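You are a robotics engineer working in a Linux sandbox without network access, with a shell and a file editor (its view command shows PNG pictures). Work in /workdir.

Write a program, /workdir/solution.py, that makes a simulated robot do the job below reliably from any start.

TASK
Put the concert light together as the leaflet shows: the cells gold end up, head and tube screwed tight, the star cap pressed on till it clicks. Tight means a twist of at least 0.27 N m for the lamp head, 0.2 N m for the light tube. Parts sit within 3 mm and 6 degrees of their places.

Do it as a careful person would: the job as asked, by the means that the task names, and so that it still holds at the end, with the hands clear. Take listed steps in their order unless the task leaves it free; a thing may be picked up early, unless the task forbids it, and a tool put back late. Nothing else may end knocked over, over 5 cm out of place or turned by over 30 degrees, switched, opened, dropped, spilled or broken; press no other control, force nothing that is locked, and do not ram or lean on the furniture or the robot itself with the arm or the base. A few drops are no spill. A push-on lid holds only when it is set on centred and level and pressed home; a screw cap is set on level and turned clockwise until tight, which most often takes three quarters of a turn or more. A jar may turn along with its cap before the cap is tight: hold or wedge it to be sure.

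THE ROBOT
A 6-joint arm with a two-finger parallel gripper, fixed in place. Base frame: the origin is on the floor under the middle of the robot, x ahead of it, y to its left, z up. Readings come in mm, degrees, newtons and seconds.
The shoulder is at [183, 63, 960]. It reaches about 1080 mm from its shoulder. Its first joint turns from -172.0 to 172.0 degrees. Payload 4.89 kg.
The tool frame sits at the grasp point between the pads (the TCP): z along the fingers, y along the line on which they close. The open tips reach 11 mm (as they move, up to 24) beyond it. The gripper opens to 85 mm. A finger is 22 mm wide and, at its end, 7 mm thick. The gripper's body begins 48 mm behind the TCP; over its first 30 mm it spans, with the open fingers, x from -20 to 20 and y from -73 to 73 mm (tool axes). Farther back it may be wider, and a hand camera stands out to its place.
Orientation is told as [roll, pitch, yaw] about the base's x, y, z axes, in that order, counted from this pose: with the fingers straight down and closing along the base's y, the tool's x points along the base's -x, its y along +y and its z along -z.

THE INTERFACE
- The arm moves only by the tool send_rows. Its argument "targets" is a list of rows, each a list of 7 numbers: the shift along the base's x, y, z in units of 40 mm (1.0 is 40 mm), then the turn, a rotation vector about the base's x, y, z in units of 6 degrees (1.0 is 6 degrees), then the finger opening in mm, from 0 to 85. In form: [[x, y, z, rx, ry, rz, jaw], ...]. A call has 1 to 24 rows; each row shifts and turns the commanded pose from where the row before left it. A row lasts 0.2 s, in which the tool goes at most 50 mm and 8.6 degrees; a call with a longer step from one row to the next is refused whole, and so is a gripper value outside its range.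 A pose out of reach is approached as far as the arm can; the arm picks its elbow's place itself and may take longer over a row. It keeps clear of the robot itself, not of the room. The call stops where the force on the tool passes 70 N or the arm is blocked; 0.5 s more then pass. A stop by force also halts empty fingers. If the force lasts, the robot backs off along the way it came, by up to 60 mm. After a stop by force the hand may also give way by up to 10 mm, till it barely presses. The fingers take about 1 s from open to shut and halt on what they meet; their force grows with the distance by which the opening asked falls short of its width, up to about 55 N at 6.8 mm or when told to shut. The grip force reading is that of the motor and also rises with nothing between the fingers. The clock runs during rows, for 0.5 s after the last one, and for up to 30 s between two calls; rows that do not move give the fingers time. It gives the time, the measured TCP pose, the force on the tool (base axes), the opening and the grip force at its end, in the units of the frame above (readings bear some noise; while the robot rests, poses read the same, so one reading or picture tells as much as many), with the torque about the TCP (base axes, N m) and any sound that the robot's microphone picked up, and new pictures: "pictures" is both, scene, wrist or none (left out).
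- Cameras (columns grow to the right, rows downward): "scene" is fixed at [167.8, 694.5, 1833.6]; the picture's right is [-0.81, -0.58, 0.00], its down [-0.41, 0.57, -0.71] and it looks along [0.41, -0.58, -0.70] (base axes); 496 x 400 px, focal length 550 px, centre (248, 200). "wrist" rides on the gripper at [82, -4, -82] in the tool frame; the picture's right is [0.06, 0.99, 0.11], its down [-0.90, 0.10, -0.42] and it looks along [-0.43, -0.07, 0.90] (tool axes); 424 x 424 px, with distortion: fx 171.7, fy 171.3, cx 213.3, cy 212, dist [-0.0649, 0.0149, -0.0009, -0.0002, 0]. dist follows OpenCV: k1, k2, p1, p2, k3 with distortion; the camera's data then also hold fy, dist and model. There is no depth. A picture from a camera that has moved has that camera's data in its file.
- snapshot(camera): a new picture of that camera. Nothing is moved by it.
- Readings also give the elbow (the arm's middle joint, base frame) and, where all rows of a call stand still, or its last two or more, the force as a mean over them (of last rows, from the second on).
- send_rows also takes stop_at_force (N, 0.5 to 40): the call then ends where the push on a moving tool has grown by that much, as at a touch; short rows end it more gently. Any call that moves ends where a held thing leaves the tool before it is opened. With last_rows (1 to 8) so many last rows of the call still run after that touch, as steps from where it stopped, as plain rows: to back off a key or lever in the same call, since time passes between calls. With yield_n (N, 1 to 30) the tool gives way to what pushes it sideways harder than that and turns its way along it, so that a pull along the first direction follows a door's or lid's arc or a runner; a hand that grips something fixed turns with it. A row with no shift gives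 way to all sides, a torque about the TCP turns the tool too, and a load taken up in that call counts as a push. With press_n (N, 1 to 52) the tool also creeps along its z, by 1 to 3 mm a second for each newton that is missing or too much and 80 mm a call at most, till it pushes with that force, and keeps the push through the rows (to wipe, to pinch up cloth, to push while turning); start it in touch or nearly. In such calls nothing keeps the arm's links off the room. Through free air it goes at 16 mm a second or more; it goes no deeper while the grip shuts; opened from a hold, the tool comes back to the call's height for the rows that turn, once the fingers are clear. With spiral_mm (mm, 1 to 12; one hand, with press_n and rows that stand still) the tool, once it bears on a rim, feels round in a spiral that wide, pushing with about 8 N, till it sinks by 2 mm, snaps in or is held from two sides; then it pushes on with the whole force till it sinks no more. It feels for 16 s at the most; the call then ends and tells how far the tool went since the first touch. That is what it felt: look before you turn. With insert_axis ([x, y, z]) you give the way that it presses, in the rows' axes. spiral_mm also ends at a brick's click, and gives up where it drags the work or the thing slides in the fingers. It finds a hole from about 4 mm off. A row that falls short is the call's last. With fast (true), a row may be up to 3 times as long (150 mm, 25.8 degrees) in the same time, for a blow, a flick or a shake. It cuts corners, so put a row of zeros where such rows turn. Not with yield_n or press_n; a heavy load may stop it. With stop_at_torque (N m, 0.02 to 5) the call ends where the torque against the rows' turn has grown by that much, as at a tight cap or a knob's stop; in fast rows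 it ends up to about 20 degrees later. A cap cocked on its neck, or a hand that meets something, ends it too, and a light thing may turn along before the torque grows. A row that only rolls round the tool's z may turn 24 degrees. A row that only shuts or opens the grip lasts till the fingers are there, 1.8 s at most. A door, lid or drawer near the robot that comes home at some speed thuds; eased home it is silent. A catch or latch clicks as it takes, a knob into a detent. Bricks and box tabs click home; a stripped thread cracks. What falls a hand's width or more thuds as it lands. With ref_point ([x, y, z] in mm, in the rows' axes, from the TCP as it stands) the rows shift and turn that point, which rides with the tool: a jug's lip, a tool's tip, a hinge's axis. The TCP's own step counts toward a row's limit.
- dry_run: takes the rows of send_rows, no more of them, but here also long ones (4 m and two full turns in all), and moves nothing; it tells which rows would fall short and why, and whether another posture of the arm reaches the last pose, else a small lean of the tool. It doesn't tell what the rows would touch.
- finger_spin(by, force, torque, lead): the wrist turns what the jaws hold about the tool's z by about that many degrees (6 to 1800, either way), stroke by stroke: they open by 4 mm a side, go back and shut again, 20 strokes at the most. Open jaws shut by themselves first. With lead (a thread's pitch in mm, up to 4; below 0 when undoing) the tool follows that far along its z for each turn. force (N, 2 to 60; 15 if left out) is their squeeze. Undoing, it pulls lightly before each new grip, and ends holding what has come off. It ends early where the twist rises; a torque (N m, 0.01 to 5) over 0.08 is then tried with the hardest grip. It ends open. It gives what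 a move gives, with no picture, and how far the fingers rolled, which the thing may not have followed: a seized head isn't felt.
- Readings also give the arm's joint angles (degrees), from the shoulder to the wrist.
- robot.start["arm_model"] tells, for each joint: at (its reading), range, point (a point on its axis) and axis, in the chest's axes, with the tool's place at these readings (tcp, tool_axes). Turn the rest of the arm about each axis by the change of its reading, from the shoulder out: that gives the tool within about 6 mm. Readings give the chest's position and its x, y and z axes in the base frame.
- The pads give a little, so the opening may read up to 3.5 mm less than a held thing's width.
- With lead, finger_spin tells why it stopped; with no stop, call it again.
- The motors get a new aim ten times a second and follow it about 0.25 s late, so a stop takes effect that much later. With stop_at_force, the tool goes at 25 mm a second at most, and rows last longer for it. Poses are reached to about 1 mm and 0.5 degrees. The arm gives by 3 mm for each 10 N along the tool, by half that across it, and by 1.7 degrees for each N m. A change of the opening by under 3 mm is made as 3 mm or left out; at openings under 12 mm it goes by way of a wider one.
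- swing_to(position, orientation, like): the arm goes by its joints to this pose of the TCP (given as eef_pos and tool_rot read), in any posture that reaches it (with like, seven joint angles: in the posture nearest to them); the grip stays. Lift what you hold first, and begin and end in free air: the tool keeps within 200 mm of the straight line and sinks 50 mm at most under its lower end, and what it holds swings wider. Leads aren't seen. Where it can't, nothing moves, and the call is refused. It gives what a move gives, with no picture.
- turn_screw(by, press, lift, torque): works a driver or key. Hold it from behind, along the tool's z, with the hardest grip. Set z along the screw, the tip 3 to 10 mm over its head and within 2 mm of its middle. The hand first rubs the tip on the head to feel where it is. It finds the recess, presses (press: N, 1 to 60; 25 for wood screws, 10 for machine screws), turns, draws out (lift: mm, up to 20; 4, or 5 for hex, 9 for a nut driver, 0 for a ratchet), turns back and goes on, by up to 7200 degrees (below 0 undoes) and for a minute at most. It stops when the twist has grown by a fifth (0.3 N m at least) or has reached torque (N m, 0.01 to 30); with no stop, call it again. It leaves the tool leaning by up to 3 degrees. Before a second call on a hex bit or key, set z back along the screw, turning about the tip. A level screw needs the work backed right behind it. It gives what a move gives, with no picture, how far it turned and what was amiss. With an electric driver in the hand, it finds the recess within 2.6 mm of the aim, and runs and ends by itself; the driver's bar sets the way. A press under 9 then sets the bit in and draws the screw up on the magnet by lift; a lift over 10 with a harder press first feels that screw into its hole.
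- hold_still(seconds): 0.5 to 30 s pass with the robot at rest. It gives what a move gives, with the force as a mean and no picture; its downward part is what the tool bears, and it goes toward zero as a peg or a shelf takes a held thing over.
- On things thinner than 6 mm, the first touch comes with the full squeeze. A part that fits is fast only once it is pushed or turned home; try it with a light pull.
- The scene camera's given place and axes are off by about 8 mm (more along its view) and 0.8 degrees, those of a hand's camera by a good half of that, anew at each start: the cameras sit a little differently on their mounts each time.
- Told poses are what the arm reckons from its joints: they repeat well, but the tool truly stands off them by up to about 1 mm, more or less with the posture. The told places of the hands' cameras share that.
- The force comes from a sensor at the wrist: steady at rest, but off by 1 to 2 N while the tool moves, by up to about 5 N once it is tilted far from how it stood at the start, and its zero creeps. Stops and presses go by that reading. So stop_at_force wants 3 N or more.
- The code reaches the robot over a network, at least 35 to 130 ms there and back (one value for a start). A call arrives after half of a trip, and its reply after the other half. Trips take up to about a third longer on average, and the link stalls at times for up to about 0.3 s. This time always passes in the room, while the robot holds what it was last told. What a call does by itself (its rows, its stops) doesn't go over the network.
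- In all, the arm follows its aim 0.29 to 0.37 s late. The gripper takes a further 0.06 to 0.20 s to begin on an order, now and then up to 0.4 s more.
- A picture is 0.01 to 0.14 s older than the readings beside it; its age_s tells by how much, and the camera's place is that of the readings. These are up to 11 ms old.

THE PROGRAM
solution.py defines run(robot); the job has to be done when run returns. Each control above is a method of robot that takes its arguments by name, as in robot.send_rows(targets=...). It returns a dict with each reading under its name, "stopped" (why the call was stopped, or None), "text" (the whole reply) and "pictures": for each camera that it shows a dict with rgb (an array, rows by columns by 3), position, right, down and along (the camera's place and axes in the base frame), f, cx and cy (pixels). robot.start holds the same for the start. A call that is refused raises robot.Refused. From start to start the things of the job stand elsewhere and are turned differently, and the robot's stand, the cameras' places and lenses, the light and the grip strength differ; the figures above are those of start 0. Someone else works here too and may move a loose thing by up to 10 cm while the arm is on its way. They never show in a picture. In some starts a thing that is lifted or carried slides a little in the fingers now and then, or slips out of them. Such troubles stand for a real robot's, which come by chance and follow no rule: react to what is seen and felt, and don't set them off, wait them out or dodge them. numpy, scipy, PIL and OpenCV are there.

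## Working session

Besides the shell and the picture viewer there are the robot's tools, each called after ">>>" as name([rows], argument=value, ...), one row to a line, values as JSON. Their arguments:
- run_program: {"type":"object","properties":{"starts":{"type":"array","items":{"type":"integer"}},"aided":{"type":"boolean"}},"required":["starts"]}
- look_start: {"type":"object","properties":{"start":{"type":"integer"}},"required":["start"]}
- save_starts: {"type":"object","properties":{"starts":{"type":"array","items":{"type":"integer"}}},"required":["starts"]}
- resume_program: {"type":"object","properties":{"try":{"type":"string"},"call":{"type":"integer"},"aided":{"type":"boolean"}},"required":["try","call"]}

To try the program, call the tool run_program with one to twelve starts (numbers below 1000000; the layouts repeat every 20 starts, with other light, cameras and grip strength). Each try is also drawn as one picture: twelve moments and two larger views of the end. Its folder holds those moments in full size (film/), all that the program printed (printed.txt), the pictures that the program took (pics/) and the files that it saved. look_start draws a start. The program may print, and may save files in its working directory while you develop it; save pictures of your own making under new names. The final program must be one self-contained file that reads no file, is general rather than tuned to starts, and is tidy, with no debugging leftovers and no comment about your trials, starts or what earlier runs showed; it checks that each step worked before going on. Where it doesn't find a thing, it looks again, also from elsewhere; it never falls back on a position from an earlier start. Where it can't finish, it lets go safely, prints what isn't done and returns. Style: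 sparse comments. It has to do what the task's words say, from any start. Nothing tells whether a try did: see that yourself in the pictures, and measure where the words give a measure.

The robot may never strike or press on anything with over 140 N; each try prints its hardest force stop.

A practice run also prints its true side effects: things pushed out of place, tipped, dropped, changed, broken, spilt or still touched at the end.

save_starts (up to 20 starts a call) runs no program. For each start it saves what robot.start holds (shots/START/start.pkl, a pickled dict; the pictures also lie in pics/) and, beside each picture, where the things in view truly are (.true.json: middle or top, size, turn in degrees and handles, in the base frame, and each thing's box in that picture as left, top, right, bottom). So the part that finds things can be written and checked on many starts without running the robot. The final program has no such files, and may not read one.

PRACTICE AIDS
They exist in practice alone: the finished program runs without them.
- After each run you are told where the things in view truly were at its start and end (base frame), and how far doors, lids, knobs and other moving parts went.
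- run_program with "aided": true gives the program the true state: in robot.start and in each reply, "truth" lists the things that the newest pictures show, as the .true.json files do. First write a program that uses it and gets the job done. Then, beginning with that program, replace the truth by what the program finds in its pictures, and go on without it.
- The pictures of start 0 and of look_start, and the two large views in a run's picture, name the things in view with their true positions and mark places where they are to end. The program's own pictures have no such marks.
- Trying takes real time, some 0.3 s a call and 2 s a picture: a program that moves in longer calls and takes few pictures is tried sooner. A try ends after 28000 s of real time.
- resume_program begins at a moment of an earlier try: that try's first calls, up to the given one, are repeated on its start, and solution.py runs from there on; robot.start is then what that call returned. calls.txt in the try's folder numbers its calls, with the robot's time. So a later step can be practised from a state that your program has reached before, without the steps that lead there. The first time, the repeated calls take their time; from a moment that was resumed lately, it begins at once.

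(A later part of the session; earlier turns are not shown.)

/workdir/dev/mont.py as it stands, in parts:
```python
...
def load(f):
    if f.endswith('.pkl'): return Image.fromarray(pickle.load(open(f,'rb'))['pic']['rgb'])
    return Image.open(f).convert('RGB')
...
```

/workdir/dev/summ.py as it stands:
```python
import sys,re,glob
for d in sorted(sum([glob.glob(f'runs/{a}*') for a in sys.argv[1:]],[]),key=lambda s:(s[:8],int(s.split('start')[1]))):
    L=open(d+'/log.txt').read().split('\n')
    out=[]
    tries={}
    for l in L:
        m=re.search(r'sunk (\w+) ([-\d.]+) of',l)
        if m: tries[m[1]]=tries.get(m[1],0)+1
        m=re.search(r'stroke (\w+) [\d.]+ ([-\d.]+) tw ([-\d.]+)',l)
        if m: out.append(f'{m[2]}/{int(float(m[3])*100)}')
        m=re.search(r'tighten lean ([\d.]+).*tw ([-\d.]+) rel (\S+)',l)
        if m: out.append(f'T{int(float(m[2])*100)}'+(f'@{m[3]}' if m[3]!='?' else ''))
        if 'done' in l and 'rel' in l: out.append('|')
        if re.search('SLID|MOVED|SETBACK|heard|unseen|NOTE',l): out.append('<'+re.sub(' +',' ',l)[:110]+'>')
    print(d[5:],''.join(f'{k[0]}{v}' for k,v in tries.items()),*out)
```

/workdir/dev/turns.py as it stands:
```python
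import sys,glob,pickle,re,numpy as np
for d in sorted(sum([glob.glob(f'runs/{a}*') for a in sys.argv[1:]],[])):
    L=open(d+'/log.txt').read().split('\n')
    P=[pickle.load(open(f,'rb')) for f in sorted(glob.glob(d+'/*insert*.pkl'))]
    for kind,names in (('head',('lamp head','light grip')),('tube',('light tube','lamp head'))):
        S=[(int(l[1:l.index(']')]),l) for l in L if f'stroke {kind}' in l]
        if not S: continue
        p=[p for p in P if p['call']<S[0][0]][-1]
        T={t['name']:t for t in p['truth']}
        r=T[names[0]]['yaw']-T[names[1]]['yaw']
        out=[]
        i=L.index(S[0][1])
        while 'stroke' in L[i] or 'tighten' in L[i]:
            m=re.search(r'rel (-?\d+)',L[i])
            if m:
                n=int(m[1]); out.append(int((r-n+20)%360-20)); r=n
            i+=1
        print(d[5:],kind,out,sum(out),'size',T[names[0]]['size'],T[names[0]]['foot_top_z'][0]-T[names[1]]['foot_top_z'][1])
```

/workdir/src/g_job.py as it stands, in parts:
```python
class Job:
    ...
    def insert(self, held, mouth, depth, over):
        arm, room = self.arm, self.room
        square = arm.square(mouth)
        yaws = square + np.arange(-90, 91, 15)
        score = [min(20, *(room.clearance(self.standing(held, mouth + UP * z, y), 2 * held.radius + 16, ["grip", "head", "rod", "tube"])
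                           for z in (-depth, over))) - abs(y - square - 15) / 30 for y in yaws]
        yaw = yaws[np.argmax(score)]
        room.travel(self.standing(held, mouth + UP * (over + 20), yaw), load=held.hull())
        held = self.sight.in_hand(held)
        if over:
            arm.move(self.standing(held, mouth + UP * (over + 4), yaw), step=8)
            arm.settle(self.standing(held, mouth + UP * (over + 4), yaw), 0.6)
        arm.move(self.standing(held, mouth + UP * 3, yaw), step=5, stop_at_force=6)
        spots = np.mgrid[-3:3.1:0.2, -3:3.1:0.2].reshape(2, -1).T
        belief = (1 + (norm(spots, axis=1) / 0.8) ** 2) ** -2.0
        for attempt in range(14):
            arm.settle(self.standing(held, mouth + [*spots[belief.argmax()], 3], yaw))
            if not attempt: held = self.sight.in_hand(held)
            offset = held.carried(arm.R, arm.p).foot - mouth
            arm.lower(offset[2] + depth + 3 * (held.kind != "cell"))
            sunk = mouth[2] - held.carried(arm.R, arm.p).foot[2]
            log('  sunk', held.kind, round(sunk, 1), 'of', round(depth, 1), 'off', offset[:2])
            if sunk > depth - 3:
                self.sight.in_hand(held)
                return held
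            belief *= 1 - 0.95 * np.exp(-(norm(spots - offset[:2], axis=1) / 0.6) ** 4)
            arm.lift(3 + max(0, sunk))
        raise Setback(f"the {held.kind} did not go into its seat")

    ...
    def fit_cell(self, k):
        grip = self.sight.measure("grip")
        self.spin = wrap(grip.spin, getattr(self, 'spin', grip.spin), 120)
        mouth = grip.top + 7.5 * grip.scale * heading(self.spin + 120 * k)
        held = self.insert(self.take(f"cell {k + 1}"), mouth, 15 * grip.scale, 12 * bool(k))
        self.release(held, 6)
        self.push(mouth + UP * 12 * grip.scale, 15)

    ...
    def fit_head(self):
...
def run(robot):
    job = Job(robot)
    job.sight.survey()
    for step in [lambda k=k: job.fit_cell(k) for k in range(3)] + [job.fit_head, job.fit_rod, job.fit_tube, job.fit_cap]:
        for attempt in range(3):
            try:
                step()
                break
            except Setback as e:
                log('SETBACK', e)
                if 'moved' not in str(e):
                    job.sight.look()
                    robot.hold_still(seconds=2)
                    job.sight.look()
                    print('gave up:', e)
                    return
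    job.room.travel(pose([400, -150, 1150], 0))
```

```bash
cd /workdir && cat src/a_head.py src/b_arm.py src/c_room.py src/d_part.py dev/stub.py src/g_job.py dev/hooks.py | sed 's/heading(self.spin + 120 \* k)/heading(self.spin + 120 * (k + 1))/; s/\[job.fit_head, job.fit_rod, job.fit_tube, job.fit_cap\]/[job.fit_head]/' > solution.py; grep -n "120 \* (k" solution.py; python dev/turns.py 034 | grep head | sed 's/size.*\] / dz /; s/, / /g'
```

```text
525:        mouth = grip.top + 7.5 * grip.scale * heading(self.spin + 120 * (k + 1))
034_start0 head [299 299 299 299 84 5 5 1 5 5 4] 1305  dz -7.0
034_start1 head [298 300 299 121 8 -1 1 0] 1026  dz -8.0
034_start2 head [291 306 300 299 111 4 4 2 4 2 5 1 5 0 1] 1335  dz -7.0
034_start3 head [298 300 300 299 82 5 1 6 3 1 -1 4 2 0] 1300  dz -7.0
034_start4 head [299 298 299 175 6 1 -1] 1077  dz -8.0
034_start5 head [299 299 300 279 9 7 5] 1198  dz -7.0
034_start6 head [300 299 287 9 3 6 4 2 1 3 1 1 0 0] 916  dz -8.0
034_start7 head [299 298 299 137 0 0 0 0] 1033  dz -7.0
```

>>> run_program(starts=[1,4,7,12], aided=true)

```text
start 1: the program ran to its end; ended at 395 s after 285 calls; force stops 0; side effects: none; picture: runs/044_start1/film.png
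truly, at the start (base frame, mm): slim cell middle [597.0, -21.0, 763.0], turned -106.0 degrees; slim cell middle [587.0, -59.0, 763.0], turned 20.0 degrees; slim cell middle [577.0, -98.0, 763.0], turned -147.0 degrees; glitter rod middle [566.0, -138.0, 788.0], turned 76.0 degrees; lamp head middle [624.0, -408.0, 759.0], turned 118.0 degrees; light tube middle [524.0, -487.0, 753.0], turned 123.0 degrees; star cap middle [397.0, -414.0, 746.0], turned -70.0 degrees; light grip middle [540.0, -240.0, 786.0], turned -99.0 degrees
truly, at the end (base frame, mm): glitter rod middle [566.0, -138.0, 788.0], turned 76.0 degrees; lamp head middle [539.0, -239.0, 840.0], turned -16.0 degrees; light tube middle [524.0, -487.0, 753.0], turned 123.0 degrees; star cap middle [397.0, -414.0, 746.0], turned -70.0 degrees; light grip middle [539.0, -239.0, 786.0], turned 66.0 degrees; cell holder middle [582.0, -79.0, 748.0], turned -105.0 degrees

start 4: the program ran to its end; ended at 416 s after 309 calls; force stops 0; side effects: none; picture: runs/044_start4/film.png
truly, at the start (base frame, mm): slim cell middle [601.0, 157.0, 768.0], turned -63.0 degrees; slim cell middle [592.0, 116.0, 768.0], turned 158.0 degrees; slim cell middle [584.0, 76.0, 768.0], turned -148.0 degrees; glitter rod middle [575.0, 33.0, 794.0], turned -150.0 degrees; lamp head middle [499.0, -201.0, 764.0], turned -130.0 degrees; light tube middle [372.0, -464.0, 758.0], turned 155.0 degrees; star cap middle [420.0, -197.0, 750.0], turned -168.0 degrees; light grip middle [578.0, -162.0, 791.0], turned -100.0 degrees
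truly, at the end (base frame, mm): glitter rod middle [575.0, 33.0, 794.0], turned -150.0 degrees; lamp head middle [577.0, -162.0, 848.0], turned 22.0 degrees; light tube middle [372.0, -464.0, 758.0], turned 155.0 degrees; star cap middle [420.0, -197.0, 750.0], turned -168.0 degrees; light grip middle [577.0, -162.0, 791.0], turned 86.0 degrees

start 7: the program ran to its end; ended at 458 s after 324 calls; force stops 0; side effects: none; picture: runs/044_start7/film.png
truly, at the start (base frame, mm): slim cell middle [384.0, -135.0, 772.0], turned -57.0 degrees; slim cell middle [386.0, -175.0, 772.0], turned -143.0 degrees; slim cell middle [388.0, -214.0, 772.0], turned -84.0 degrees; glitter rod middle [390.0, -256.0, 797.0], turned 81.0 degrees; lamp head middle [409.0, -594.0, 768.0], turned 16.0 degrees; light tube middle [539.0, -328.0, 763.0], turned 179.0 degrees; star cap middle [288.0, -584.0, 755.0], turned -83.0 degrees; light grip middle [450.0, -352.0, 795.0], turned -104.0 degrees; cell holder middle [387.0, -195.0, 757.0], turned -87.0 degrees
truly, at the end (base frame, mm): glitter rod middle [390.0, -256.0, 797.0], turned 81.0 degrees; lamp head middle [450.0, -351.0, 849.0], turned -105.0 degrees; light tube middle [539.0, -328.0, 763.0], turned 179.0 degrees; star cap middle [288.0, -584.0, 755.0], turned -83.0 degrees; cell holder middle [387.0, -195.0, 757.0], turned -87.0 degrees; light grip middle [450.0, -351.0, 795.0], turned 58.0 degrees

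start 12: the program ran to its end; ended at 443 s after 301 calls; force stops 0; side effects: none; picture: runs/044_start12/film.png
truly, at the start (base frame, mm): slim cell middle [456.0, -14.0, 773.0], turned 72.0 degrees; slim cell middle [460.0, -54.0, 773.0], turned 126.0 degrees; slim cell middle [464.0, -94.0, 773.0], turned 56.0 degrees; glitter rod middle [469.0, -135.0, 798.0], turned -21.0 degrees; lamp head middle [561.0, -347.0, 769.0], turned -147.0 degrees; light tube middle [604.0, -430.0, 763.0], turned -157.0 degrees; star cap middle [488.0, -517.0, 756.0], turned 3.0 degrees; cell holder middle [462.0, -74.0, 758.0], turned -84.0 degrees; leaflet middle [757.0, -179.0, 871.0], turned -89.0 degrees
truly, at the end (base frame, mm): glitter rod middle [469.0, -135.0, 798.0], turned -21.0 degrees; lamp head middle [591.0, -209.0, 851.0], turned 64.0 degrees; light tube middle [604.0, -430.0, 763.0], turned -157.0 degrees; star cap middle [488.0, -517.0, 756.0], turned 3.0 degrees; cell holder middle [462.0, -74.0, 758.0], turned -84.0 degrees; light grip middle [591.0, -209.0, 796.0], turned 113.0 degrees
```

```bash
cd /workdir; python dev/turns.py 044 | sed 's/size.*\] / dz /; s/, / /g'; python dev/summ.py 044
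```

```text
044_start1 head [299 299 299 123 10 8 6] 1044  dz -7.0
044_start12 head [296 299 297 198 8 0 -1 0 0 1] 1098  dz -8.0
044_start4 head [300 298 299 175 5 0 0 0 0 0] 1077  dz -8.0
044_start7 head [299 299 299 136 0 0 1] 1034  dz -7.0
044_start1 c3h1 1.2/1 1.2/4 1.6/4 0.5/16 T17@-72 T47@-80 T65@-86 |
044_start4 c3h3 1.2/3 1.5/4 1.4/4 0.7/16 T23@-63 T33@-63 T19@-63 T7@-63 T77@-63 T46@-63 |
044_start7 c3h10 1.1/3 1.1/3 1.3/3 0.3/17 T50@-163 T22@-163 T129@-164 |
044_start12 c3h7 1.1/4 1.2/5 2.0/4 1.0/17 T20@-50 T28@-50 T23@-49 T99@-49 T44@-49 T157@-50 |
```

```bash
cd /workdir && cat dev/t4.py dev/t5.py; for r in runs/03[5-9]* runs/04[01]*; do echo $r; cat $r/log.txt | grep -v "in hand" | sed 's/  */ /g; s/^\[[0-9]*\]//' | tail -22 | tr '\n' ';' | cut -c1-1100; echo; done
```

```text
def screwtest(arm, press):
    kind = 'head'
    T = {t['name']: t for t in arm.robot._r.snapshot(camera='wrist')['truth']}; _Spy.n += 1
    c = np.array(T['lamp head']['centre']) - UP * 4
    log('start', rel(arm, kind))
    y0 = arm.square(c) + 150
    q = pose(c + UP * 11, y0)
    tw = lambda: round(-(arm.torque - zero[1]) @ arm.R[:, 2], 2)
    for rep in range(5):
        arm.grip(52)
        arm.roll(arm.q[5] - y0)
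        arm.settle(q, 0.5)
        zero = arm.force, arm.torque
        arm.grip(0)
        if rep == 4: break
        arm.press(press)
        arm.roll(300, 15, press_n=press); log('stroke', tw(), rel(arm, kind))
        arm.ease(zero[0])
    pivot = c - UP * 86
    side = heading(arm.q[5] + 40)
    for k in range(8):
        for _ in range(14):
            if -(arm.force - zero[0]) @ unit(side - arm.R[:, 2] * (side @ arm.R[:, 2])) > 8 or norm(arm.q[3:5]) > 10: break
            arm.send([np.r_[0, 0, 0, np.cross(UP, side) * 1.0], np.zeros(6)], ref_point=list(pivot - arm.p), press_n=30)
        arm.roll(15, 3, press_n=30)
        log('lean', round(norm(arm.q[3:5]), 1), ((arm.force - zero[0]) @ arm.R).round(), 'tw', tw(), rel(arm, kind))
    arm.move(pose(q[:3], arm.q[5]), step=4)
    arm.ease(zero[0])
    arm.grip(60); arm.lift(100); log(rel(arm, kind))

def run(robot):
    job = Job(robot); arm = job.arm
    if arm.opening < 45 and arm.opening > 30:
        arm.jaw = 30
        return screwtest(arm, 8)
    if arm.opening < 5:
        arm.jaw = 0
        arm.lift(20)
        g = [t for t in robot._r.snapshot(camera='wrist')['truth'] if t['name'] == 'light grip'][0]; _Spy.n += 1
        for k in range(3):
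            a = g['yaw'] + 90 + 120 * k
            q = pose(np.array([*g['centre'][:2], g['foot_top_z'][1] + 12 + 23.5 + 8]) + 15 * heading(a), wrap(a, -30, 180))
            arm.move(q); arm.settle(q); arm.lower(14); z = arm.p[2]
            arm.press(52, 12); log('pressed', z, arm.p[2] - z); arm.lift(30)
        arm.lift(60)
    job.sight.circle = lambda top: (job.room.travel(pose(top + UP * 100, 0), 85), job.sight.look())
    job.sight.survey()
    grip = job.sight.measure("grip")
    job.insert(job.take("head"), grip.top, 8 * grip.scale, 13)
    screwtest(arm, 30)
def run(robot):
    arm = Arm(robot)
    if arm.opening < 5:
        arm.jaw = 0
        arm.lift(30); arm.grip(24)
        T = robot._r.snapshot(camera='wrist')['truth']
        t = min([t for t in T if t['name'] == 'slim cell'], key=lambda t: norm(t['centre'] - arm.p))
        q = pose([*t['centre'][:2], t['foot_top_z'][1] + 14], arm.q[5])
        arm.move(q, step=5); arm.settle(q); arm.grip(0)
        for k in range(8):
            arm.lift(1.5); log('pull', arm.p, arm.force)
        arm.lift(40, 5)
        log([(t['name'], t['foot_top_z']) for t in robot._r.snapshot(camera='wrist')['truth'] if t['name'] in ('slim cell', 'light grip')])
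        return
    arm.jaw = 0
    arm.lift(9)
    q = pose(arm.p, arm.square(arm.p) + 150)
    for rep in range(3):
        arm.grip(52); arm.roll(arm.q[5] - q[5]); arm.settle(q, 0.5)
        zero = arm.force, arm.torque
        arm.grip(0); arm.press(52)
        for k in range(3):
            arm.roll(100, 10, press_n=52); log('stroke', round(-(arm.torque - zero[1]) @ arm.R[:, 2], 2), rel(arm, 'head'))
        arm.ease(zero[0]); log('eased', rel(arm, 'head'))
runs/035_start6
 need 6 lean 8.5 [10. -3. -5.] tw 0.36 rel 1 low -55 97.5; need 6 lean 8.6 [ 8. -5. -8.] tw 0.48 rel -2 low -69 97.4; need 6 lean 9.4 [ 3. -10. -4.] tw 0.42 rel -4 low -81 97.3; need 6 lean 9.8 [ -2. -14. -7.] tw 0.65 rel -12 low -90 97.2; need 6 lean 10.0 [ -9. -12. -7.] tw 0.56 rel -12 low -101 97.1; need 6 lean 10.2 [-15. -12. -6.] tw 0.57 rel -13 low -107 97.3; need 9 lean 9.3 [10. -0. -7.] tw 0.35 rel -12 low -122 97.0; need 9 lean 10.3 [ 5. -7. -7.] tw 0.27 rel -12 low -130 96.8; need 9 lean 10.6 [ -0. -11. -6.] tw 0.57 rel -18 low -139 96.8; need 9 lean 11.0 [-11. -14. -6.] tw 0.6 rel -20 low -147 97.0; need 9 lean 10.6 [-11. -13. -6.] tw 0.68 rel -20 low -157 96.8; need 9 lean 10.7 [-17. -14. -7.] tw 0.77 rel -23 low -161 97.0; need 9 lean 11.2 [-18. -14. -7.] tw 0.55 rel -24 low -171 97.1; need 12 lean 9.8 [12. -4. -6.] tw 0.43 rel -27 low 180 97.5; need 12 lean 10.7 [ 6. -8. -6.] tw 0.4 rel -27 low 168 97.0; need 12 lean 10.8 [ -5. -14. -7.] tw 0.45 rel -27 low 161 96.9; need 12 lean 11.4 [-15. -17. -6.] tw 0.66 rel -30 low 152 97.1; need 12 lean 11.1 [-15. -16. -7.] tw 0.8

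runs/036_start6
 start rel -170 low -92; stroke 0.02 rel -102 low -100; stroke 0.02 rel -37 low -105; stroke 0.04 rel 33 low -115; stroke 0.04 rel 23 low -45; lean 9.4 [ 8. -6. -28.] tw 0.17 rel 15 low -49; lean 9.9 [ 6. -9. -28.] tw 0.41 rel 9 low -53; lean 9.7 [ 1. -9. -28.] tw 0.46 rel 9 low -67; lean 10.0 [ -4. -11. -29.] tw 0.44 rel 6 low -76; lean 10.0 [-10. -12. -27.] tw 0.47 rel 6 low -84; lean 9.5 [-10. -9. -26.] tw 0.49 rel 6 low -88; lean 9.3 [-11. -3. -29.] tw 0.36 rel 4 low -95; lean 9.5 [ -9. -2. -28.] tw 0.53 rel 1 low -106; rel 10 low -115; cpu 0;

runs/037_start6
 sunk head -0.1 of 7.9 off [0.34 0.03]; sunk head 7.9 of 7.9 off [-0.21 0.02]; start rel -163 low -94; stroke 0.04 rel -103 low -94; stroke 0.06 rel -42 low -94; stroke 0.21 rel 35 low -111; stroke 0.2 rel 24 low -40; lean 8.2 [ 11. -6. -27.] tw 0.54 rel 24 low -52; lean 8.3 [ 6. -6. -29.] tw 0.28 rel 23 low -66; lean 9.6 [ -1. -15. -26.] tw 0.63 rel 24 low -68; lean 10.1 [-12. -21. -26.] tw 0.81 rel 23 low -69; lean 10.1 [-26. -23. -27.] tw 1.05 rel 23 low -70; lean 10.3 [-36. -23. -28.] tw 1.24 rel 23 low -70; lean 10.7 [-52. -23. -24.] tw 1.25 rel 24 low -71; lean 11.0 [-37. -4. -31.] tw 0.53 rel 24 low -68; rel 23 low -69; cpu 2;

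runs/038_start6
 pressed 863.0 -0.8999999999999773; pressed 863.1 -0.6000000000000227; pressed 863.1 -1.0; sunk head -0.5 of 7.9 off [ 0.05 -0.11]; sunk head 7.6 of 7.9 off [-0.6 0.37]; start rel -169 low -91; stroke 0.01 rel -108 low -92; stroke 0.04 rel -47 low -93; stroke 0.17 rel 24 low -103; stroke 0.19 rel 18 low -36; lean 8.5 [ 9. -6. -27.] tw 0.26 rel 11 low -41; lean 9.2 [ 7. -6. -27.] tw 0.39 rel 8 low -51; lean 10.9 [ 3. -13. -28.] tw 0.36 rel 7 low -61; lean 10.7 [ -2. -13. -28.] tw 0.47 rel 6 low -68; lean 10.7 [ -8. -15. -26.] tw 0.49 rel 4 low -71; lean 11.1 [-14. -15. -28.] tw 0.57 rel 3 low -78; lean 11.2 [-17. -8. -27.] tw 0.47 rel 0 low -85; lean 11.7 [-16. -3. -25.] tw 0.35 rel 0 low -90; rel 7 low -96; cpu 2;

runs/039_start6
 stroke 0.36 rel 9 low -124; stroke 0.27 rel 8 low 137; stroke 0.29 rel 7 low 37; eased rel 10 low 34; stroke 0.27 rel 3 low -58; stroke 0.21 rel 2 low -151; stroke 0.2 rel 1 low 133; eased rel 3 low 131; stroke 0.28 rel -3 low 42; stroke 0.25 rel -2 low -46; stroke 0.35 rel -8 low -126; eased rel -4 low -130; cpu 0;

runs/040_start6
 pull [ 640. -193.1 854.8] [0.2 0.3 0.3]; pull [ 639.9 -192.9 856.7] [-0.2 0.3 0.5]; pull [ 640.2 -193. 857.9] [0.3 0.4 0.4]; pull [ 640. -192.9 859.9] [-0.2 0.4 0.5]; pull [ 640. -193.1 861. ] [0.1 0.7 0. ]; pull [ 640.1 -192.9 862.7] [0. 0.9 0. ]; pull [ 640.1 -193. 863.9] [ 0.1 0.5 -0.1]; pull [ 640. -193.1 865.8] [-0.1 0.3 -0.3]; [('slim cell', [848.0, 892.0]), ('slim cell', [739.0, 783.0]), ('slim cell', [739.0, 783.0]), ('light grip', [739.0, 828.0])]; cpu 0;

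runs/041_start12
 pull [ 599.2 -209. 868.6] [0.1 0.2 0.2]; pull [ 599.1 -209.1 869.5] [ 0.3 0.3 -0.1]; pull [ 598.9 -209. 871.5] [-0.2 -0.3 -0.8]; pull [ 599.1 -209.1 872.7] [-0.2 -0.5 -0.5]; pull [ 599.2 -209.1 874.6] [-0.4 -0.4 -0.6]; pull [ 599. -209. 875.5] [ 0. -0.2 -0.9]; pull [ 599. -209.1 877.7] [ 0. -0.4 -0.6]; pull [ 599.3 -209.1 878.8] [-0.3 0. -0.7]; [('slim cell', [861.0, 905.0]), ('slim cell', [751.0, 795.0]), ('slim cell', [751.0, 795.0]), ('light grip', [751.0, 841.0])]; cpu 0;
```

```bash
cd /workdir && ls runs/042_start6 | grep measure | head -12 | while read f; do python -c "
import pickle;print('$f',pickle.load(open('runs/042_start6/$f','rb'))['call'])"; done; cat src/a_head.py src/b_arm.py src/c_room.py src/d_part.py dev/stub.py src/g_job.py dev/t4.py dev/hooks.py > solution.py; sed -n 85,92p runs/042_start6/calls.txt | cut -c1-100
```

```text
010_fit_cell.measure.circle.pkl 33
011_fit_cell.measure.circle.pkl 36
012_fit_cell.measure.circle.pkl 39
023_fit_cell.measure.circle.pkl 77
024_fit_cell.measure.circle.pkl 80
025_fit_cell.measure.circle.pkl 83
036_fit_cell.measure.circle.pkl 126
037_fit_cell.measure.circle.pkl 129
038_fit_cell.measure.circle.pkl 132
049_fit_head.measure.circle.pkl 176
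050_fit_head.measure.circle.pkl 179
051_fit_head.measure.circle.pkl 182
85 114.2 s send_rows
86 114.3 s snapshot
87 118.1 s send_rows
88 119.1 s send_rows
89 119.2 s snapshot
90 123.0 s send_rows
91 124.0 s send_rows
92 124.1 s snapshot
```

>>> resume_program(try="042_start6", call=82, aided=true)

```text
start 6: the program ran to its end; ended at 299 s after 132 calls; force stops 0; side effects: none; picture: runs/045_start6/film.png
truly, at the start (base frame, mm): slim cell middle [566.0, -13.0, 761.0], turned -122.0 degrees; slim cell middle [544.0, -45.0, 761.0], turned 80.0 degrees; slim cell middle [523.0, -78.0, 761.0], turned 67.0 degrees; glitter rod middle [500.0, -113.0, 786.0], turned 98.0 degrees; lamp head middle [820.0, -413.0, 757.0], turned 82.0 degrees; light tube middle [583.0, -546.0, 752.0], turned -43.0 degrees; star cap middle [526.0, -254.0, 744.0], turned -48.0 degrees
truly, at the end (base frame, mm): slim cell middle [544.0, -45.0, 761.0], turned 80.0 degrees; slim cell middle [523.0, -78.0, 761.0], turned 67.0 degrees; glitter rod middle [500.0, -113.0, 786.0], turned 98.0 degrees; lamp head middle [631.0, -192.0, 838.0], turned -98.0 degrees; light tube middle [583.0, -546.0, 752.0], turned -43.0 degrees; star cap middle [526.0, -254.0, 744.0], turned -48.0 degrees; light grip middle [631.0, -192.0, 784.0], turned -92.0 degrees; cell holder middle [533.0, -62.0, 746.0], turned -124.0 degrees; leaflet middle [937.0, -129.0, 858.0], turned -107.0 degrees
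```

>>> resume_program(try="042_start6", call=131, aided=true)

```text
start 6: the program ran to its end; ended at 389 s after 141 calls; force stops 0; side effects: none; picture: runs/046_start6/film.png
truly, at the start (base frame, mm): slim cell middle [566.0, -13.0, 761.0], turned -122.0 degrees; slim cell middle [544.0, -45.0, 761.0], turned 80.0 degrees; slim cell middle [523.0, -78.0, 761.0], turned 67.0 degrees; glitter rod middle [500.0, -113.0, 786.0], turned 98.0 degrees; lamp head middle [820.0, -413.0, 757.0], turned 82.0 degrees; light tube middle [583.0, -546.0, 752.0], turned -43.0 degrees; star cap middle [526.0, -254.0, 744.0], turned -48.0 degrees
truly, at the end (base frame, mm): slim cell middle [523.0, -78.0, 761.0], turned 67.0 degrees; glitter rod middle [500.0, -113.0, 786.0], turned 98.0 degrees; lamp head middle [631.0, -192.0, 838.0], turned -110.0 degrees; light tube middle [583.0, -546.0, 752.0], turned -43.0 degrees; star cap middle [526.0, -254.0, 744.0], turned -48.0 degrees; light grip middle [632.0, -192.0, 784.0], turned -97.0 degrees; cell holder middle [533.0, -62.0, 746.0], turned -124.0 degrees; leaflet middle [937.0, -129.0, 858.0], turned -107.0 degrees
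```

```bash
cd /workdir; for r in runs/04[56]*; do echo $r; cat $r/log.txt | grep -v "in hand" | sed 's/  */ /g; s/^\[[0-9]*\]//' | tail -22 | tr '\n' ';' | cut -c1-1100; echo; done
```

```text
runs/045_start6
 sunk head -0.3 of 7.9 off [0.09 0.12]; sunk head 7.8 of 7.9 off [-0.44 -0.54]; start rel -168 low -92; stroke 0.03 rel -107 low -93; stroke 0.04 rel -46 low -94; stroke 0.16 rel 24 low -104; stroke 0.17 rel 11 low -29; lean 9.4 [ 10. -7. -29.] tw 0.23 rel 2 low -32; lean 10.4 [ 7. -9. -27.] tw 0.34 rel -1 low -41; lean 11.1 [ 5. -12. -28.] tw 0.44 rel -4 low -50; lean 10.9 [ -2. -14. -27.] tw 0.42 rel -5 low -55; lean 11.1 [ -8. -14. -28.] tw 0.43 rel -7 low -61; lean 11.0 [-12. -13. -27.] tw 0.5 rel -8 low -67; lean 10.9 [-14. -5. -29.] tw 0.45 rel -12 low -71; lean 11.3 [-13. -7. -29.] tw 0.53 rel -15 low -83; rel -6 low -92; cpu 2;

runs/046_start6
 sunk head -0.2 of 7.9 off [0.02 0.1 ]; sunk head 8.0 of 7.9 off [-0.18 -0.9 ]; start rel -179 low -93; stroke 0.03 rel -120 low -93; stroke 0.02 rel -59 low -94; stroke 0.18 rel 13 low -106; stroke 0.15 rel 3 low -36; lean 8.9 [ 8. -6. -28.] tw 0.18 rel -4 low -43; lean 9.5 [ 7. -9. -28.] tw 0.33 rel -10 low -49; lean 9.5 [ 2. -11. -27.] tw 0.41 rel -11 low -54; lean 9.4 [ -3. -11. -29.] tw 0.38 rel -14 low -61; lean 9.4 [ -6. -11. -27.] tw 0.63 rel -18 low -69; lean 9.5 [-10. -8. -27.] tw 0.44 rel -18 low -76; lean 9.8 [-11. -5. -27.] tw 0.4 rel -18 low -84; lean 10.2 [-13. -2. -27.] tw 0.37 rel -20 low -91; rel -13 low -97; cpu 2;
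```

>>> run_program(starts=[13,15], aided=true)

```text
start 13: the program ran to its end; ended at 180 s after 129 calls; force stops 0; side effects: none; picture: runs/047_start13/film.png
truly, at the start (base frame, mm): slim cell middle [511.0, 142.0, 774.0], turned 126.0 degrees; slim cell middle [519.0, 105.0, 774.0], turned 94.0 degrees; slim cell middle [528.0, 69.0, 774.0], turned 14.0 degrees; glitter rod middle [537.0, 31.0, 797.0], turned 8.0 degrees; lamp head middle [526.0, -163.0, 770.0], turned -89.0 degrees; light tube middle [608.0, -281.0, 764.0], turned -111.0 degrees; star cap middle [646.0, -410.0, 757.0], turned 145.0 degrees; light grip middle [603.0, -121.0, 795.0], turned -88.0 degrees
truly, at the end (base frame, mm): slim cell middle [511.0, 142.0, 774.0], turned 126.0 degrees; slim cell middle [519.0, 105.0, 774.0], turned 94.0 degrees; slim cell middle [528.0, 69.0, 774.0], turned 14.0 degrees; glitter rod middle [537.0, 31.0, 797.0], turned 8.0 degrees; lamp head middle [603.0, -120.0, 846.0], turned 107.0 degrees; light tube middle [608.0, -281.0, 764.0], turned -111.0 degrees; star cap middle [646.0, -410.0, 757.0], turned 145.0 degrees; light grip middle [603.0, -120.0, 795.0], turned 7.0 degrees; leaflet middle [792.0, 48.0, 892.0], turned -87.0 degrees; cell holder middle [524.0, 87.0, 759.0], turned -77.0 degrees

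start 15: the program ran to its end; ended at 187 s after 135 calls; force stops 0; side effects: none; picture: runs/047_start15/film.png
truly, at the start (base frame, mm): slim cell middle [572.0, -1.0, 765.0], turned -176.0 degrees; slim cell middle [589.0, -36.0, 765.0], turned -24.0 degrees; slim cell middle [606.0, -70.0, 765.0], turned 67.0 degrees; glitter rod middle [624.0, -107.0, 789.0], turned 31.0 degrees; lamp head middle [359.0, -657.0, 761.0], turned -42.0 degrees; light tube middle [514.0, -447.0, 756.0], turned 1.0 degrees; star cap middle [410.0, -546.0, 748.0], turned 175.0 degrees; light grip middle [517.0, -309.0, 787.0], turned -99.0 degrees; leaflet middle [815.0, -315.0, 883.0], turned -112.0 degrees
truly, at the end (base frame, mm): slim cell middle [572.0, -1.0, 765.0], turned -176.0 degrees; slim cell middle [589.0, -36.0, 765.0], turned -24.0 degrees; slim cell middle [606.0, -70.0, 765.0], turned 67.0 degrees; glitter rod middle [624.0, -107.0, 789.0], turned 31.0 degrees; lamp head middle [517.0, -309.0, 840.0], turned -153.0 degrees; light tube middle [514.0, -447.0, 756.0], turned 1.0 degrees; star cap middle [410.0, -546.0, 748.0], turned 175.0 degrees; light grip middle [517.0, -309.0, 787.0], turned -144.0 degrees; leaflet middle [815.0, -315.0, 883.0], turned -112.0 degrees; cell holder middle [598.0, -53.0, 750.0], turned -64.0 degrees
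```

```bash
cd /workdir && sed -i 's/arm.roll(300, 15, press_n=press); log/arm.roll(300 if rep else 140, 15, press_n=press); log/' solution.py; grep -c "if rep else 140" solution.py
```

```text
1
```

>>> resume_program(try="042_start6", call=82, aided=true)

```text
start 6: the program ran to its end; ended at 285 s after 125 calls; force stops 0; side effects: none; picture: runs/048_start6/film.png
truly, at the start (base frame, mm): slim cell middle [566.0, -13.0, 761.0], turned -122.0 degrees; slim cell middle [544.0, -45.0, 761.0], turned 80.0 degrees; slim cell middle [523.0, -78.0, 761.0], turned 67.0 degrees; glitter rod middle [500.0, -113.0, 786.0], turned 98.0 degrees; lamp head middle [820.0, -413.0, 757.0], turned 82.0 degrees; light tube middle [583.0, -546.0, 752.0], turned -43.0 degrees; star cap middle [526.0, -254.0, 744.0], turned -48.0 degrees
truly, at the end (base frame, mm): slim cell middle [544.0, -45.0, 761.0], turned 80.0 degrees; slim cell middle [523.0, -78.0, 761.0], turned 67.0 degrees; glitter rod middle [500.0, -113.0, 786.0], turned 98.0 degrees; lamp head middle [632.0, -192.0, 838.0], turned 48.0 degrees; light tube middle [583.0, -546.0, 752.0], turned -43.0 degrees; star cap middle [526.0, -254.0, 744.0], turned -48.0 degrees; light grip middle [632.0, -192.0, 784.0], turned 47.0 degrees; cell holder middle [533.0, -62.0, 746.0], turned -124.0 degrees; leaflet middle [937.0, -129.0, 858.0], turned -107.0 degrees
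```

```bash
cd /workdir; for r in runs/04[78]*; do echo $r; cat $r/log.txt | grep -v "in hand" | sed 's/  */ /g; s/^\[[0-9]*\]//; s/\[.*\]//' | tail -22 | tr '\n' ';' | cut -c1-1100; echo; done
```

```text
runs/047_start13
 sunk head 7.9 of 7.5 off ; start rel -23 low -88; stroke 0.02 rel 38 low -88; stroke 0.04 rel 99 low -89; stroke 0.03 rel 162 low -90; stroke 0.12 rel 100 low 37; lean 7.4  tw 0.6 rel 100 low 26; lean 6.7  tw 0.51 rel 100 low 17; lean 6.5  tw 0.5 rel 100 low 15; lean 5.9  tw 0.84 rel 100 low 14; lean 6.1  tw 0.44 rel 100 low 13; lean 6.2  tw 0.63 rel 100 low 10; lean 6.9  tw 0.18 rel 100 low 8; lean 9.2  tw 0.1 rel 99 low 4; rel 100 low 7; cpu 2;

runs/047_start15
 sunk head 7.6 of 7.7 off ; start rel 100 low -99; stroke 0.03 rel 159 low -99; stroke 0.02 rel -141 low -99; stroke 0.02 rel -79 low -100; stroke 0.23 rel -9 low -111; lean 5.9  tw 0.27 rel -8 low -126; lean 6.5  tw 0.78 rel -9 low -129; lean 6.0  tw 0.74 rel -9 low -130; lean 5.8  tw 1.09 rel -9 low -131; lean 5.8  tw 0.53 rel -9 low -132; lean 6.2  tw 0.76 rel -9 low -134; lean 6.2  tw 0.34 rel -8 low -136; lean 7.5  tw 0.31 rel -8 low -145; rel -9 low -144; cpu 2;

runs/048_start6
 sunk head 7.8 of 7.9 off ; start rel -167 low -92; stroke 0.03 rel 53 low -92; stroke 0.04 rel 113 low -93; stroke 0.04 rel 173 low -94; stroke 0.15 rel 20 low 118; lean 8.8  tw 0.24 rel 12 low 112; lean 9.2  tw 0.3 rel 6 low 105; lean 9.0  tw 0.4 rel 5 low 94; lean 10.7  tw 0.39 rel 3 low 86; lean 10.6  tw 0.45 rel 1 low 78; lean 10.3  tw 0.53 rel 0 low 74; lean 10.7  tw 0.49 rel -6 low 68; lean 10.9  tw 0.56 rel -9 low 57; rel 1 low 47; cpu 2;
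```

```bash
cd /workdir && for r in runs/034* runs/042* runs/043* runs/044* runs/029*; do echo -n "$r: "; grep -E "stroke|tighten|done" $r/log.txt | awk '/stroke tube/{exit} /stroke/{s=$0; next} {if(s){print s; s=""} print}' | sed 's/.*rel \([-0-9?]*\).*/\1/' | tr '\n' ' '; echo; done | sort -t t -k3 -n | cut -c6-; for r in runs/0{1,2}*start12 runs/03[0-3]*; do echo -n "$r: "; cat $r/log.txt $r/printed.txt 2>/dev/null | grep -o "rel -\?[0-9]*" | cut -c5- | tail -14 | tr '\n' ' '; echo; done | grep ": ." | cut -c6-
```

```text
029_start0: 
034_start0: 143 138 133 132 127 122 118 128 
042_start0: 145 140 134 131 128 135 
034_start1: -60 -68 -67 -68 -68 -68 
043_start1: -60 -68 -67 -68 -67 
044_start1: -62 -72 -80 -86 -82 
034_start2: -137 -141 -145 -147 -151 -153 -158 -159 -164 -164 -165 -162 
043_start2: -136 -140 -142 -145 -148 -150 -154 -155 -158 -158 -160 -155 
034_start3: 100 95 94 88 85 84 85 81 79 79 83 
042_start3: 102 97 92 88 88 88 85 89 
034_start4: -57 -63 -64 -63 -63 
043_start4: -55 -60 -62 -62 -62 -62 -62 
044_start4: -58 -63 -63 -63 -63 -63 -63 -63 
034_start5: 0 -9 -16 -21 -14 
042_start5: -3 -11 -17 -22 -24 -16 
034_start6: 15 12 6 2 0 -1 -4 -5 -6 -6 -6 -3 
042_start6: 21 18 11 8 6 5 3 1 1 2 3 5 
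034_start7: -164 -164 -164 -164 -164 -163 
043_start7: -164 -164 -164 -164 -164 -164 -165 -164 
044_start7: -163 -163 -163 -164 -163 
042_start8: 128 126 120 119 114 111 118 
042_start9: 
042_start10: -75 -84 -94 -101 -95 
042_start11: 113 107 103 96 92 87 83 94 
029_start12: -42 -45 -49 -49 -49 -49 
043_start12: -44 -48 -48 -48 -48 
044_start12: -42 -50 -50 -49 -49 -49 -50 -50 
042_start13: 105 99 92 88 83 77 75 73 76 77 77 81 
042_start14: -77 -79 -83 -84 -89 -90 -92 -93 -95 -96 -97 -94 
043_start15: -3 -11 -19 -26 -32 -23 
043_start16: 30 23 16 15 22 
043_start17: -18 -23 -27 -30 -33 -33 -32 -36 -37 -38 -38 -32 
043_start18: -42 -48 -57 -64 -54 
043_start19: 22 18 11 8 8 6 6 1 0 -1 -1 7 
011_start12: -58 -60 -63 -64 -68 -75 -79 
012_start12: -58 -63 -64 -77 -81 -85 -90 -96 -100 -106 -109 -117 -128 
014_start12: -167 -46 75 -62 -67 -67 -67 -67 -67 -68 -68 -67 -68 -68 
015_start12: -56 -50 -89 -127 -165 156 118 80 41 13 13 
016_start12: 60 -178 -57 65 -64 -67 -69 -72 -79 -79 -79 -79 -79 -79 
018_start12: 63 -174 -51 72 -74 -78 -82 -86 -92 -98 -104 -121 -132 -139 
019_start12: -123 -126 -133 -136 -138 -141 
020_start12: -78 -78 -77 -56 -30 -5 21 
021_start12: -79 -72 -64 -51 -33 -6 19 
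022_start12: -124 -123 -122 -121 -115 -107 -96 
023_start12: -56 -56 -31 -5 20 44 69 
024_start12: -64 -65 -63 -39 -13 12 37 
025_start12: -59 -62 -62 -63 -64 -65 -66 -69 -73 -75 -78 -81 -83 -85 
026_start12: -70 -70 -71 -73 -75 -77 -79 -79 -79 -78 -79 -79 -79 -78 
027_start12: -65 -67 -67 -67 -68 -68 -68 -68 -68 -68 -67 -68 -67 -67 
029_start12: 156 -42 -45 -49 -49 -49 -49 -79 -18 43 -159 -158 -158 -157 
030_start12: -48 -49 -48 -49 -48 -49 -49 -48 -49 -48 -48 -49 -49 -49 
```

```bash
cd /workdir && cat src/a_head.py src/b_arm.py src/c_room.py src/d_part.py dev/stub.py src/g_job.py dev/t4.py dev/hooks.py | sed 's/yaw = yaws\[np.argmax(score)\]/yaw = yaws[np.argmax(score)] - 76/' > solution.py; grep -c "score)\] - 76" solution.py; python - <<'E'
import pickle,glob
for r in sorted(glob.glob('/workdir/runs/04[234]*'),key=lambda s:int(s.split('start')[1])):
    f=sorted(glob.glob(r+'/*fit_head.measure*.pkl'))
    if not f: continue
    T=pickle.load(open(f[1],'rb'))['truth']
    g=[t for t in T if t['name']=='light grip'][0]
    print(r[14:],g['size'],g['foot_top_z'],g['yaw'],[(t['tilt'],t['foot_top_z'][1]-g['foot_top_z'][1],round((t['yaw']-g['yaw'])%360)) for t in T if t['name']=='slim cell'])
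print(T[0])
E
```

```text
1
042_start0 [34.0, 34.0, 90.0] [740.0, 831.0] -78.0 [(0, 12.0, 63), (0, 12.0, 28), (0, 12.0, 90)]
044_start1 [34.0, 34.0, 89.0] [741.0, 830.0] -99.0 [(0, 13.0, 46), (0, 13.0, 150), (0, 13.0, 30)]
043_start1 [34.0, 34.0, 89.0] [741.0, 830.0] -99.0 [(0, 13.0, 49), (0, 13.0, 149), (0, 13.0, 29)]
043_start2 [33.0, 33.0, 86.0] [740.0, 827.0] -96.0 [(0, 12.0, 123), (0, 12.0, 296), (0, 12.0, 210)]
042_start3 [37.0, 37.0, 97.0] [735.0, 832.0] -111.0 [(0, 14.0, 346), (0, 14.0, 274), (0, 14.0, 138)]
043_start4 [35.0, 35.0, 93.0] [745.0, 838.0] -100.0 [(0, 13.0, 348), (0, 13.0, 189), (0, 13.0, 212)]
044_start4 [35.0, 35.0, 93.0] [745.0, 838.0] -100.0 [(0, 13.0, 347), (0, 13.0, 182), (0, 13.0, 207)]
042_start5 [35.0, 35.0, 91.0] [739.0, 830.0] -85.0 [(0, 13.0, 209), (0, 13.0, 345), (0, 13.0, 122)]
042_start6 [34.0, 34.0, 89.0] [739.0, 828.0] -93.0 [(0, 12.0, 290), (0, 12.0, 134), (0, 12.0, 85)]
044_start7 [34.0, 34.0, 89.0] [750.0, 839.0] -105.0 [(0, 13.0, 67), (0, 13.0, 319), (0, 13.0, 54)]
043_start7 [34.0, 34.0, 89.0] [750.0, 839.0] -104.0 [(0, 13.0, 69), (0, 13.0, 316), (0, 13.0, 60)]
042_start8 [34.0, 34.0, 89.0] [743.0, 832.0] -86.0 [(0, 12.0, 358), (0, 12.0, 230), (0, 12.0, 54)]
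042_start10 [32.0, 32.0, 85.0] [742.0, 827.0] -86.0 [(0, 11.0, 215), (0, 11.0, 219), (0, 11.0, 154)]
042_start11 [33.0, 33.0, 87.0] [742.0, 829.0] -89.0 [(0, 12.0, 101), (0, 12.0, 230), (0, 12.0, 262)]
043_start12 [34.0, 34.0, 90.0] [751.0, 841.0] -89.0 [(0, 12.0, 225), (0, 12.0, 263), (0, 12.0, 203)]
044_start12 [34.0, 34.0, 90.0] [751.0, 841.0] -89.0 [(0, 12.0, 179), (0, 12.0, 255), (0, 12.0, 211)]
042_start13 [32.0, 32.0, 84.0] [753.0, 837.0] -89.0 [(0, 11.0, 229), (0, 11.0, 200), (0, 11.0, 140)]
042_start14 [35.0, 35.0, 91.0] [741.0, 832.0] -87.0 [(0, 13.0, 254), (0, 13.0, 64), (0, 13.0, 11)]
043_start15 [33.0, 33.0, 87.0] [744.0, 831.0] -98.0 [(0, 12.0, 300), (0, 12.0, 89), (0, 12.0, 201)]
043_start16 [35.0, 35.0, 93.0] [736.0, 829.0] -86.0 [(0, 13.0, 178), (0, 13.0, 112), (0, 13.0, 8)]
043_start17 [35.0, 35.0, 93.0] [751.0, 844.0] -80.0 [(0, 13.0, 344), (0, 13.0, 42), (0, 13.0, 324)]
043_start18 [35.0, 35.0, 93.0] [736.0, 828.0] -86.0 [(0, 13.0, 345), (0, 13.0, 82), (0, 13.0, 116)]
043_start19 [33.0, 33.0, 88.0] [753.0, 840.0] -92.0 [(0, 12.0, 105), (0, 12.0, 40), (0, 12.0, 228)]
{'name': 'slim cell', 'centre': [628.0, -174.0, 831.0], 'size': [10.0, 10.0, 43.0], 'yaw': 13.0, 'tilt': 0, 'foot_top_z': [809.0, 852.0]}
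```

>>> resume_program(try="042_start6", call=181, aided=true)

```text
start 6: the program crashed; ended at 462 s after 144 calls; force stops 0; side effects: wr head is still touched; picture: runs/049_start6/film.png
truly, at the start (base frame, mm): slim cell middle [566.0, -13.0, 761.0], turned -122.0 degrees; slim cell middle [544.0, -45.0, 761.0], turned 80.0 degrees; slim cell middle [523.0, -78.0, 761.0], turned 67.0 degrees; glitter rod middle [500.0, -113.0, 786.0], turned 98.0 degrees; lamp head middle [820.0, -413.0, 757.0], turned 82.0 degrees; light tube middle [583.0, -546.0, 752.0], turned -43.0 degrees; star cap middle [526.0, -254.0, 744.0], turned -48.0 degrees
truly, at the end (base frame, mm): glitter rod middle [500.0, -113.0, 786.0], turned 98.0 degrees; lamp head middle [634.0, -191.0, 853.0], turned 42.0 degrees; light tube middle [583.0, -546.0, 752.0], turned -43.0 degrees; star cap middle [526.0, -254.0, 744.0], turned -48.0 degrees; light grip middle [633.0, -193.0, 784.0], turned -92.0 degrees; cell holder middle [533.0, -62.0, 746.0], turned -124.0 degrees; leaflet middle [937.0, -129.0, 858.0], turned -107.0 degrees
Traceback (most recent call last):
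  File "solution.py", line 728, in run
    _run(_Spy(robot))
    ~~~~^^^^^^^^^^^^^
  File "solution.py", line 685, in run
    job.insert(job.take("head"), grip.top, 8 * grip.scale, 13)
    ~~~~~~~~~~^^^^^^^^^^^^^^^^^^^^^^^^^^^^^^^^^^^^^^^^^^^^^^^^
  File "solution.py", line 498, in insert
    raise Setback(f"the {held.kind} did not go into its seat")
<run_path>.Setback: the head did not go into its seat
```

```bash
cd /workdir; for r in runs/049*; do echo $r; cat $r/log.txt | grep -v "in hand" | sed 's/  */ /g; s/^\[[0-9]*\]//; s/\[.*\]//' | tail -22 | tr '\n' ';' | cut -c1-1100; echo; done
```

```text
runs/049_start6
 sunk head -0.2 of 7.9 off ; sunk head -0.2 of 7.9 off ; sunk head -0.2 of 7.9 off ; sunk head -0.1 of 7.9 off ; sunk head -0.2 of 7.9 off ; sunk head -0.2 of 7.9 off ; sunk head -0.1 of 7.9 off ; sunk head -0.3 of 7.9 off ; sunk head -0.4 of 7.9 off ; sunk head -0.3 of 7.9 off ; sunk head -0.1 of 7.9 off ; sunk head -0.2 of 7.9 off ; sunk head -0.2 of 7.9 off ; sunk head -0.0 of 7.9 off ; cpu 2;
```

```bash
cd /workdir; cut -c1-90 runs/049_start6/log.txt; grep "lower" runs/049_start6/moves.txt | cut -c1-130; python - <<'E'
import pickle,glob
for f in sorted(glob.glob('/workdir/runs/049_start6/*.pkl'))[-8:]:
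    d=pickle.load(open(f,'rb'))
    print(f[-30:],d['p'],[(t['name'][-4:],t['centre'],t['yaw'],t['tilt']) for t in d['truth'] if t['name'] in('light grip','lamp head')])
E
```

```text
[42]   in hand head [0.   0.17 0.  ] tilt 0 
[45]   in hand head [0.38 1.64 0.3 ] tilt 0 
[47]   in hand head [ 0.93  1.05 -0.11] tilt 1 
[58]   in hand head [1.1  0.84 0.4 ] tilt 0 
[59]   sunk head -0.2 of 7.9 off [ 0.45 -0.18]
[66]   sunk head -0.2 of 7.9 off [-0.29  0.56]
[68]   sunk head -0.2 of 7.9 off [-0.19 -0.04]
[75]   sunk head -0.1 of 7.9 off [0.62 0.4 ]
[85]   sunk head -0.2 of 7.9 off [ 0.52 -1.  ]
[91]   sunk head -0.2 of 7.9 off [-0.31 -0.84]
[99]   sunk head -0.1 of 7.9 off [-0.91 -0.54]
[104]   sunk head -0.3 of 7.9 off [-1.    0.31]
[107]   sunk head -0.4 of 7.9 off [0.03 1.15]
[117]   sunk head -0.3 of 7.9 off [ 1.71 -0.54]
[127]   sunk head -0.1 of 7.9 off [ 1.58 -0.26]
[134]   sunk head -0.2 of 7.9 off [-0.6   0.91]
[139]   sunk head -0.2 of 7.9 off [0.75 0.6 ]
[143]   sunk head -0.0 of 7.9 off [ 0.9  -0.49]
[144] cpu 2
59 insert.lower 334.4 [633.4, -192.3, 859.3] [0.1, -0.1, -77.1] F [0.2, 0.9, 1.7] T [-0.13, 0.0, 0.01] o 37.2 ['stopped in row 4: 
66 insert.lower 345.0 [633.0, -191.8, 859.3] [0.0, -0.2, -77.4] F [0.4, 0.9, 1.3] T [-0.13, 0.03, 0.02] o 37.2 ['stopped in row 4:
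68 insert.lower 347.6 [633.2, -192.5, 859.3] [0.0, -0.2, -77.4] F [-0.1, 0.6, 1.2] T [-0.09, -0.02, 0.01] o 37.2 ['stopped in row 
75 insert.lower 358.2 [633.6, -192.1, 859.2] [0.0, -0.2, -77.5] F [0.2, 0.4, 1.2] T [-0.08, 0.02, 0.01] o 37.2 ['stopped in row 4:
85 insert.lower 373.4 [633.8, -193.2, 859.3] [0.0, -0.2, -77.2] F [0.2, 0.8, 0.8] T [-0.14, 0.01, 0.0] o 37.2 ['stopped in row 4: 
91 insert.lower 382.4 [632.7, -192.9, 859.3] [0.1, -0.3, -77.2] F [0.0, 0.8, 1.7] T [-0.12, -0.04, 0.0] o 37.2 ['stopped in row 4:
99 insert.lower 394.6 [631.9, -192.8, 859.2] [0.1, -0.3, -77.3] F [0.3, 0.9, 1.5] T [-0.12, 0.01, 0.01] o 37.2 ['stopped in row 4:
104 insert.lower 401.9 [632.1, -192.0, 859.4] [0.0, 0.0, -77.4] F [0.1, 1.0, 1.1] T [-0.12, 0.0, 0.02] o 37.2 ['stopped in row 4: 
107 insert.lower 406.2 [633.3, -190.7, 859.5] [0.0, -0.3, -77.3] F [-0.2, 1.2, 1.1] T [-0.19, -0.08, 0.02] o 37.2 ['stopped in row
117 insert.lower 421.5 [634.9, -192.8, 859.4] [0.0, -0.2, -77.1] F [-0.2, 1.0, 1.3] T [-0.15, -0.03, 0.01] o 37.2 ['stopped in row
127 insert.lower 436.8 [634.9, -192.0, 859.2] [-0.1, -0.3, -77.3] F [0.5, 0.6, 1.3] T [-0.09, 0.07, 0.02] o 37.2 ['stopped in row 
134 insert.lower 447.3 [632.6, -191.4, 859.3] [0.0, 0.0, -77.4] F [0.2, 1.4, 1.3] T [-0.18, 0.0, 0.0] o 37.2 ['stopped in row 4: t
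139 insert.lower 454.6 [633.8, -191.1, 859.3] [0.0, -0.4, -77.2] F [0.4, 0.5, 0.7] T [-0.08, 0.02, 0.01] o 37.2 ['stopped in row 4
143 insert.lower 460.4 [634.1, -192.8, 859.1] [0.0, -0.1, -77.3] F [0.0, 1.5, 1.1] T [-0.23, -0.02, 0.02] o 37.2 ['stopped in row 
uns/049_start6/010_measure.pkl [ 633.7 -192.4  928.2] [('head', [820.0, -413.0, 757.0], 82.0, 0), ('grip', [633.0, -192.0, 784.0], -92.0, 0)]
s/049_start6/011_take.find.pkl [ 820.  -413.2  878.5] [('head', [820.0, -413.0, 757.0], 82.0, 0), ('grip', [633.0, -192.0, 784.0], -92.0, 0)]
/012_take.pick.still_there.pkl [ 819.7 -413.   811.9] [('head', [820.0, -413.0, 757.0], 82.0, 0), ('grip', [633.0, -192.0, 784.0], -92.0, 0)]
/013_take.pick.still_there.pkl [ 819.8 -413.1  766.2] [('head', [820.0, -413.0, 757.0], 82.0, 0), ('grip', [633.0, -192.0, 784.0], -92.0, 0)]
art6/014_take.pick.in_hand.pkl [ 819.8 -413.1  766.3] [('head', [820.0, -413.0, 757.0], 82.0, 0), ('grip', [633.0, -192.0, 784.0], -92.0, 0)]
art6/015_take.pick.in_hand.pkl [ 820.2 -413.5  836.6] [('head', [821.0, -412.0, 827.0], 82.0, 0), ('grip', [633.0, -192.0, 784.0], -92.0, 0)]
_start6/016_insert.in_hand.pkl [ 633.2 -191.   891.2] [('head', [634.0, -190.0, 882.0], 42.0, 1), ('grip', [633.0, -192.0, 784.0], -92.0, 0)]
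_start6/017_insert.in_hand.pkl [ 633.4 -192.2  862.7] [('head', [634.0, -191.0, 853.0], 42.0, 0), ('grip', [633.0, -192.0, 784.0], -92.0, 0)]
```

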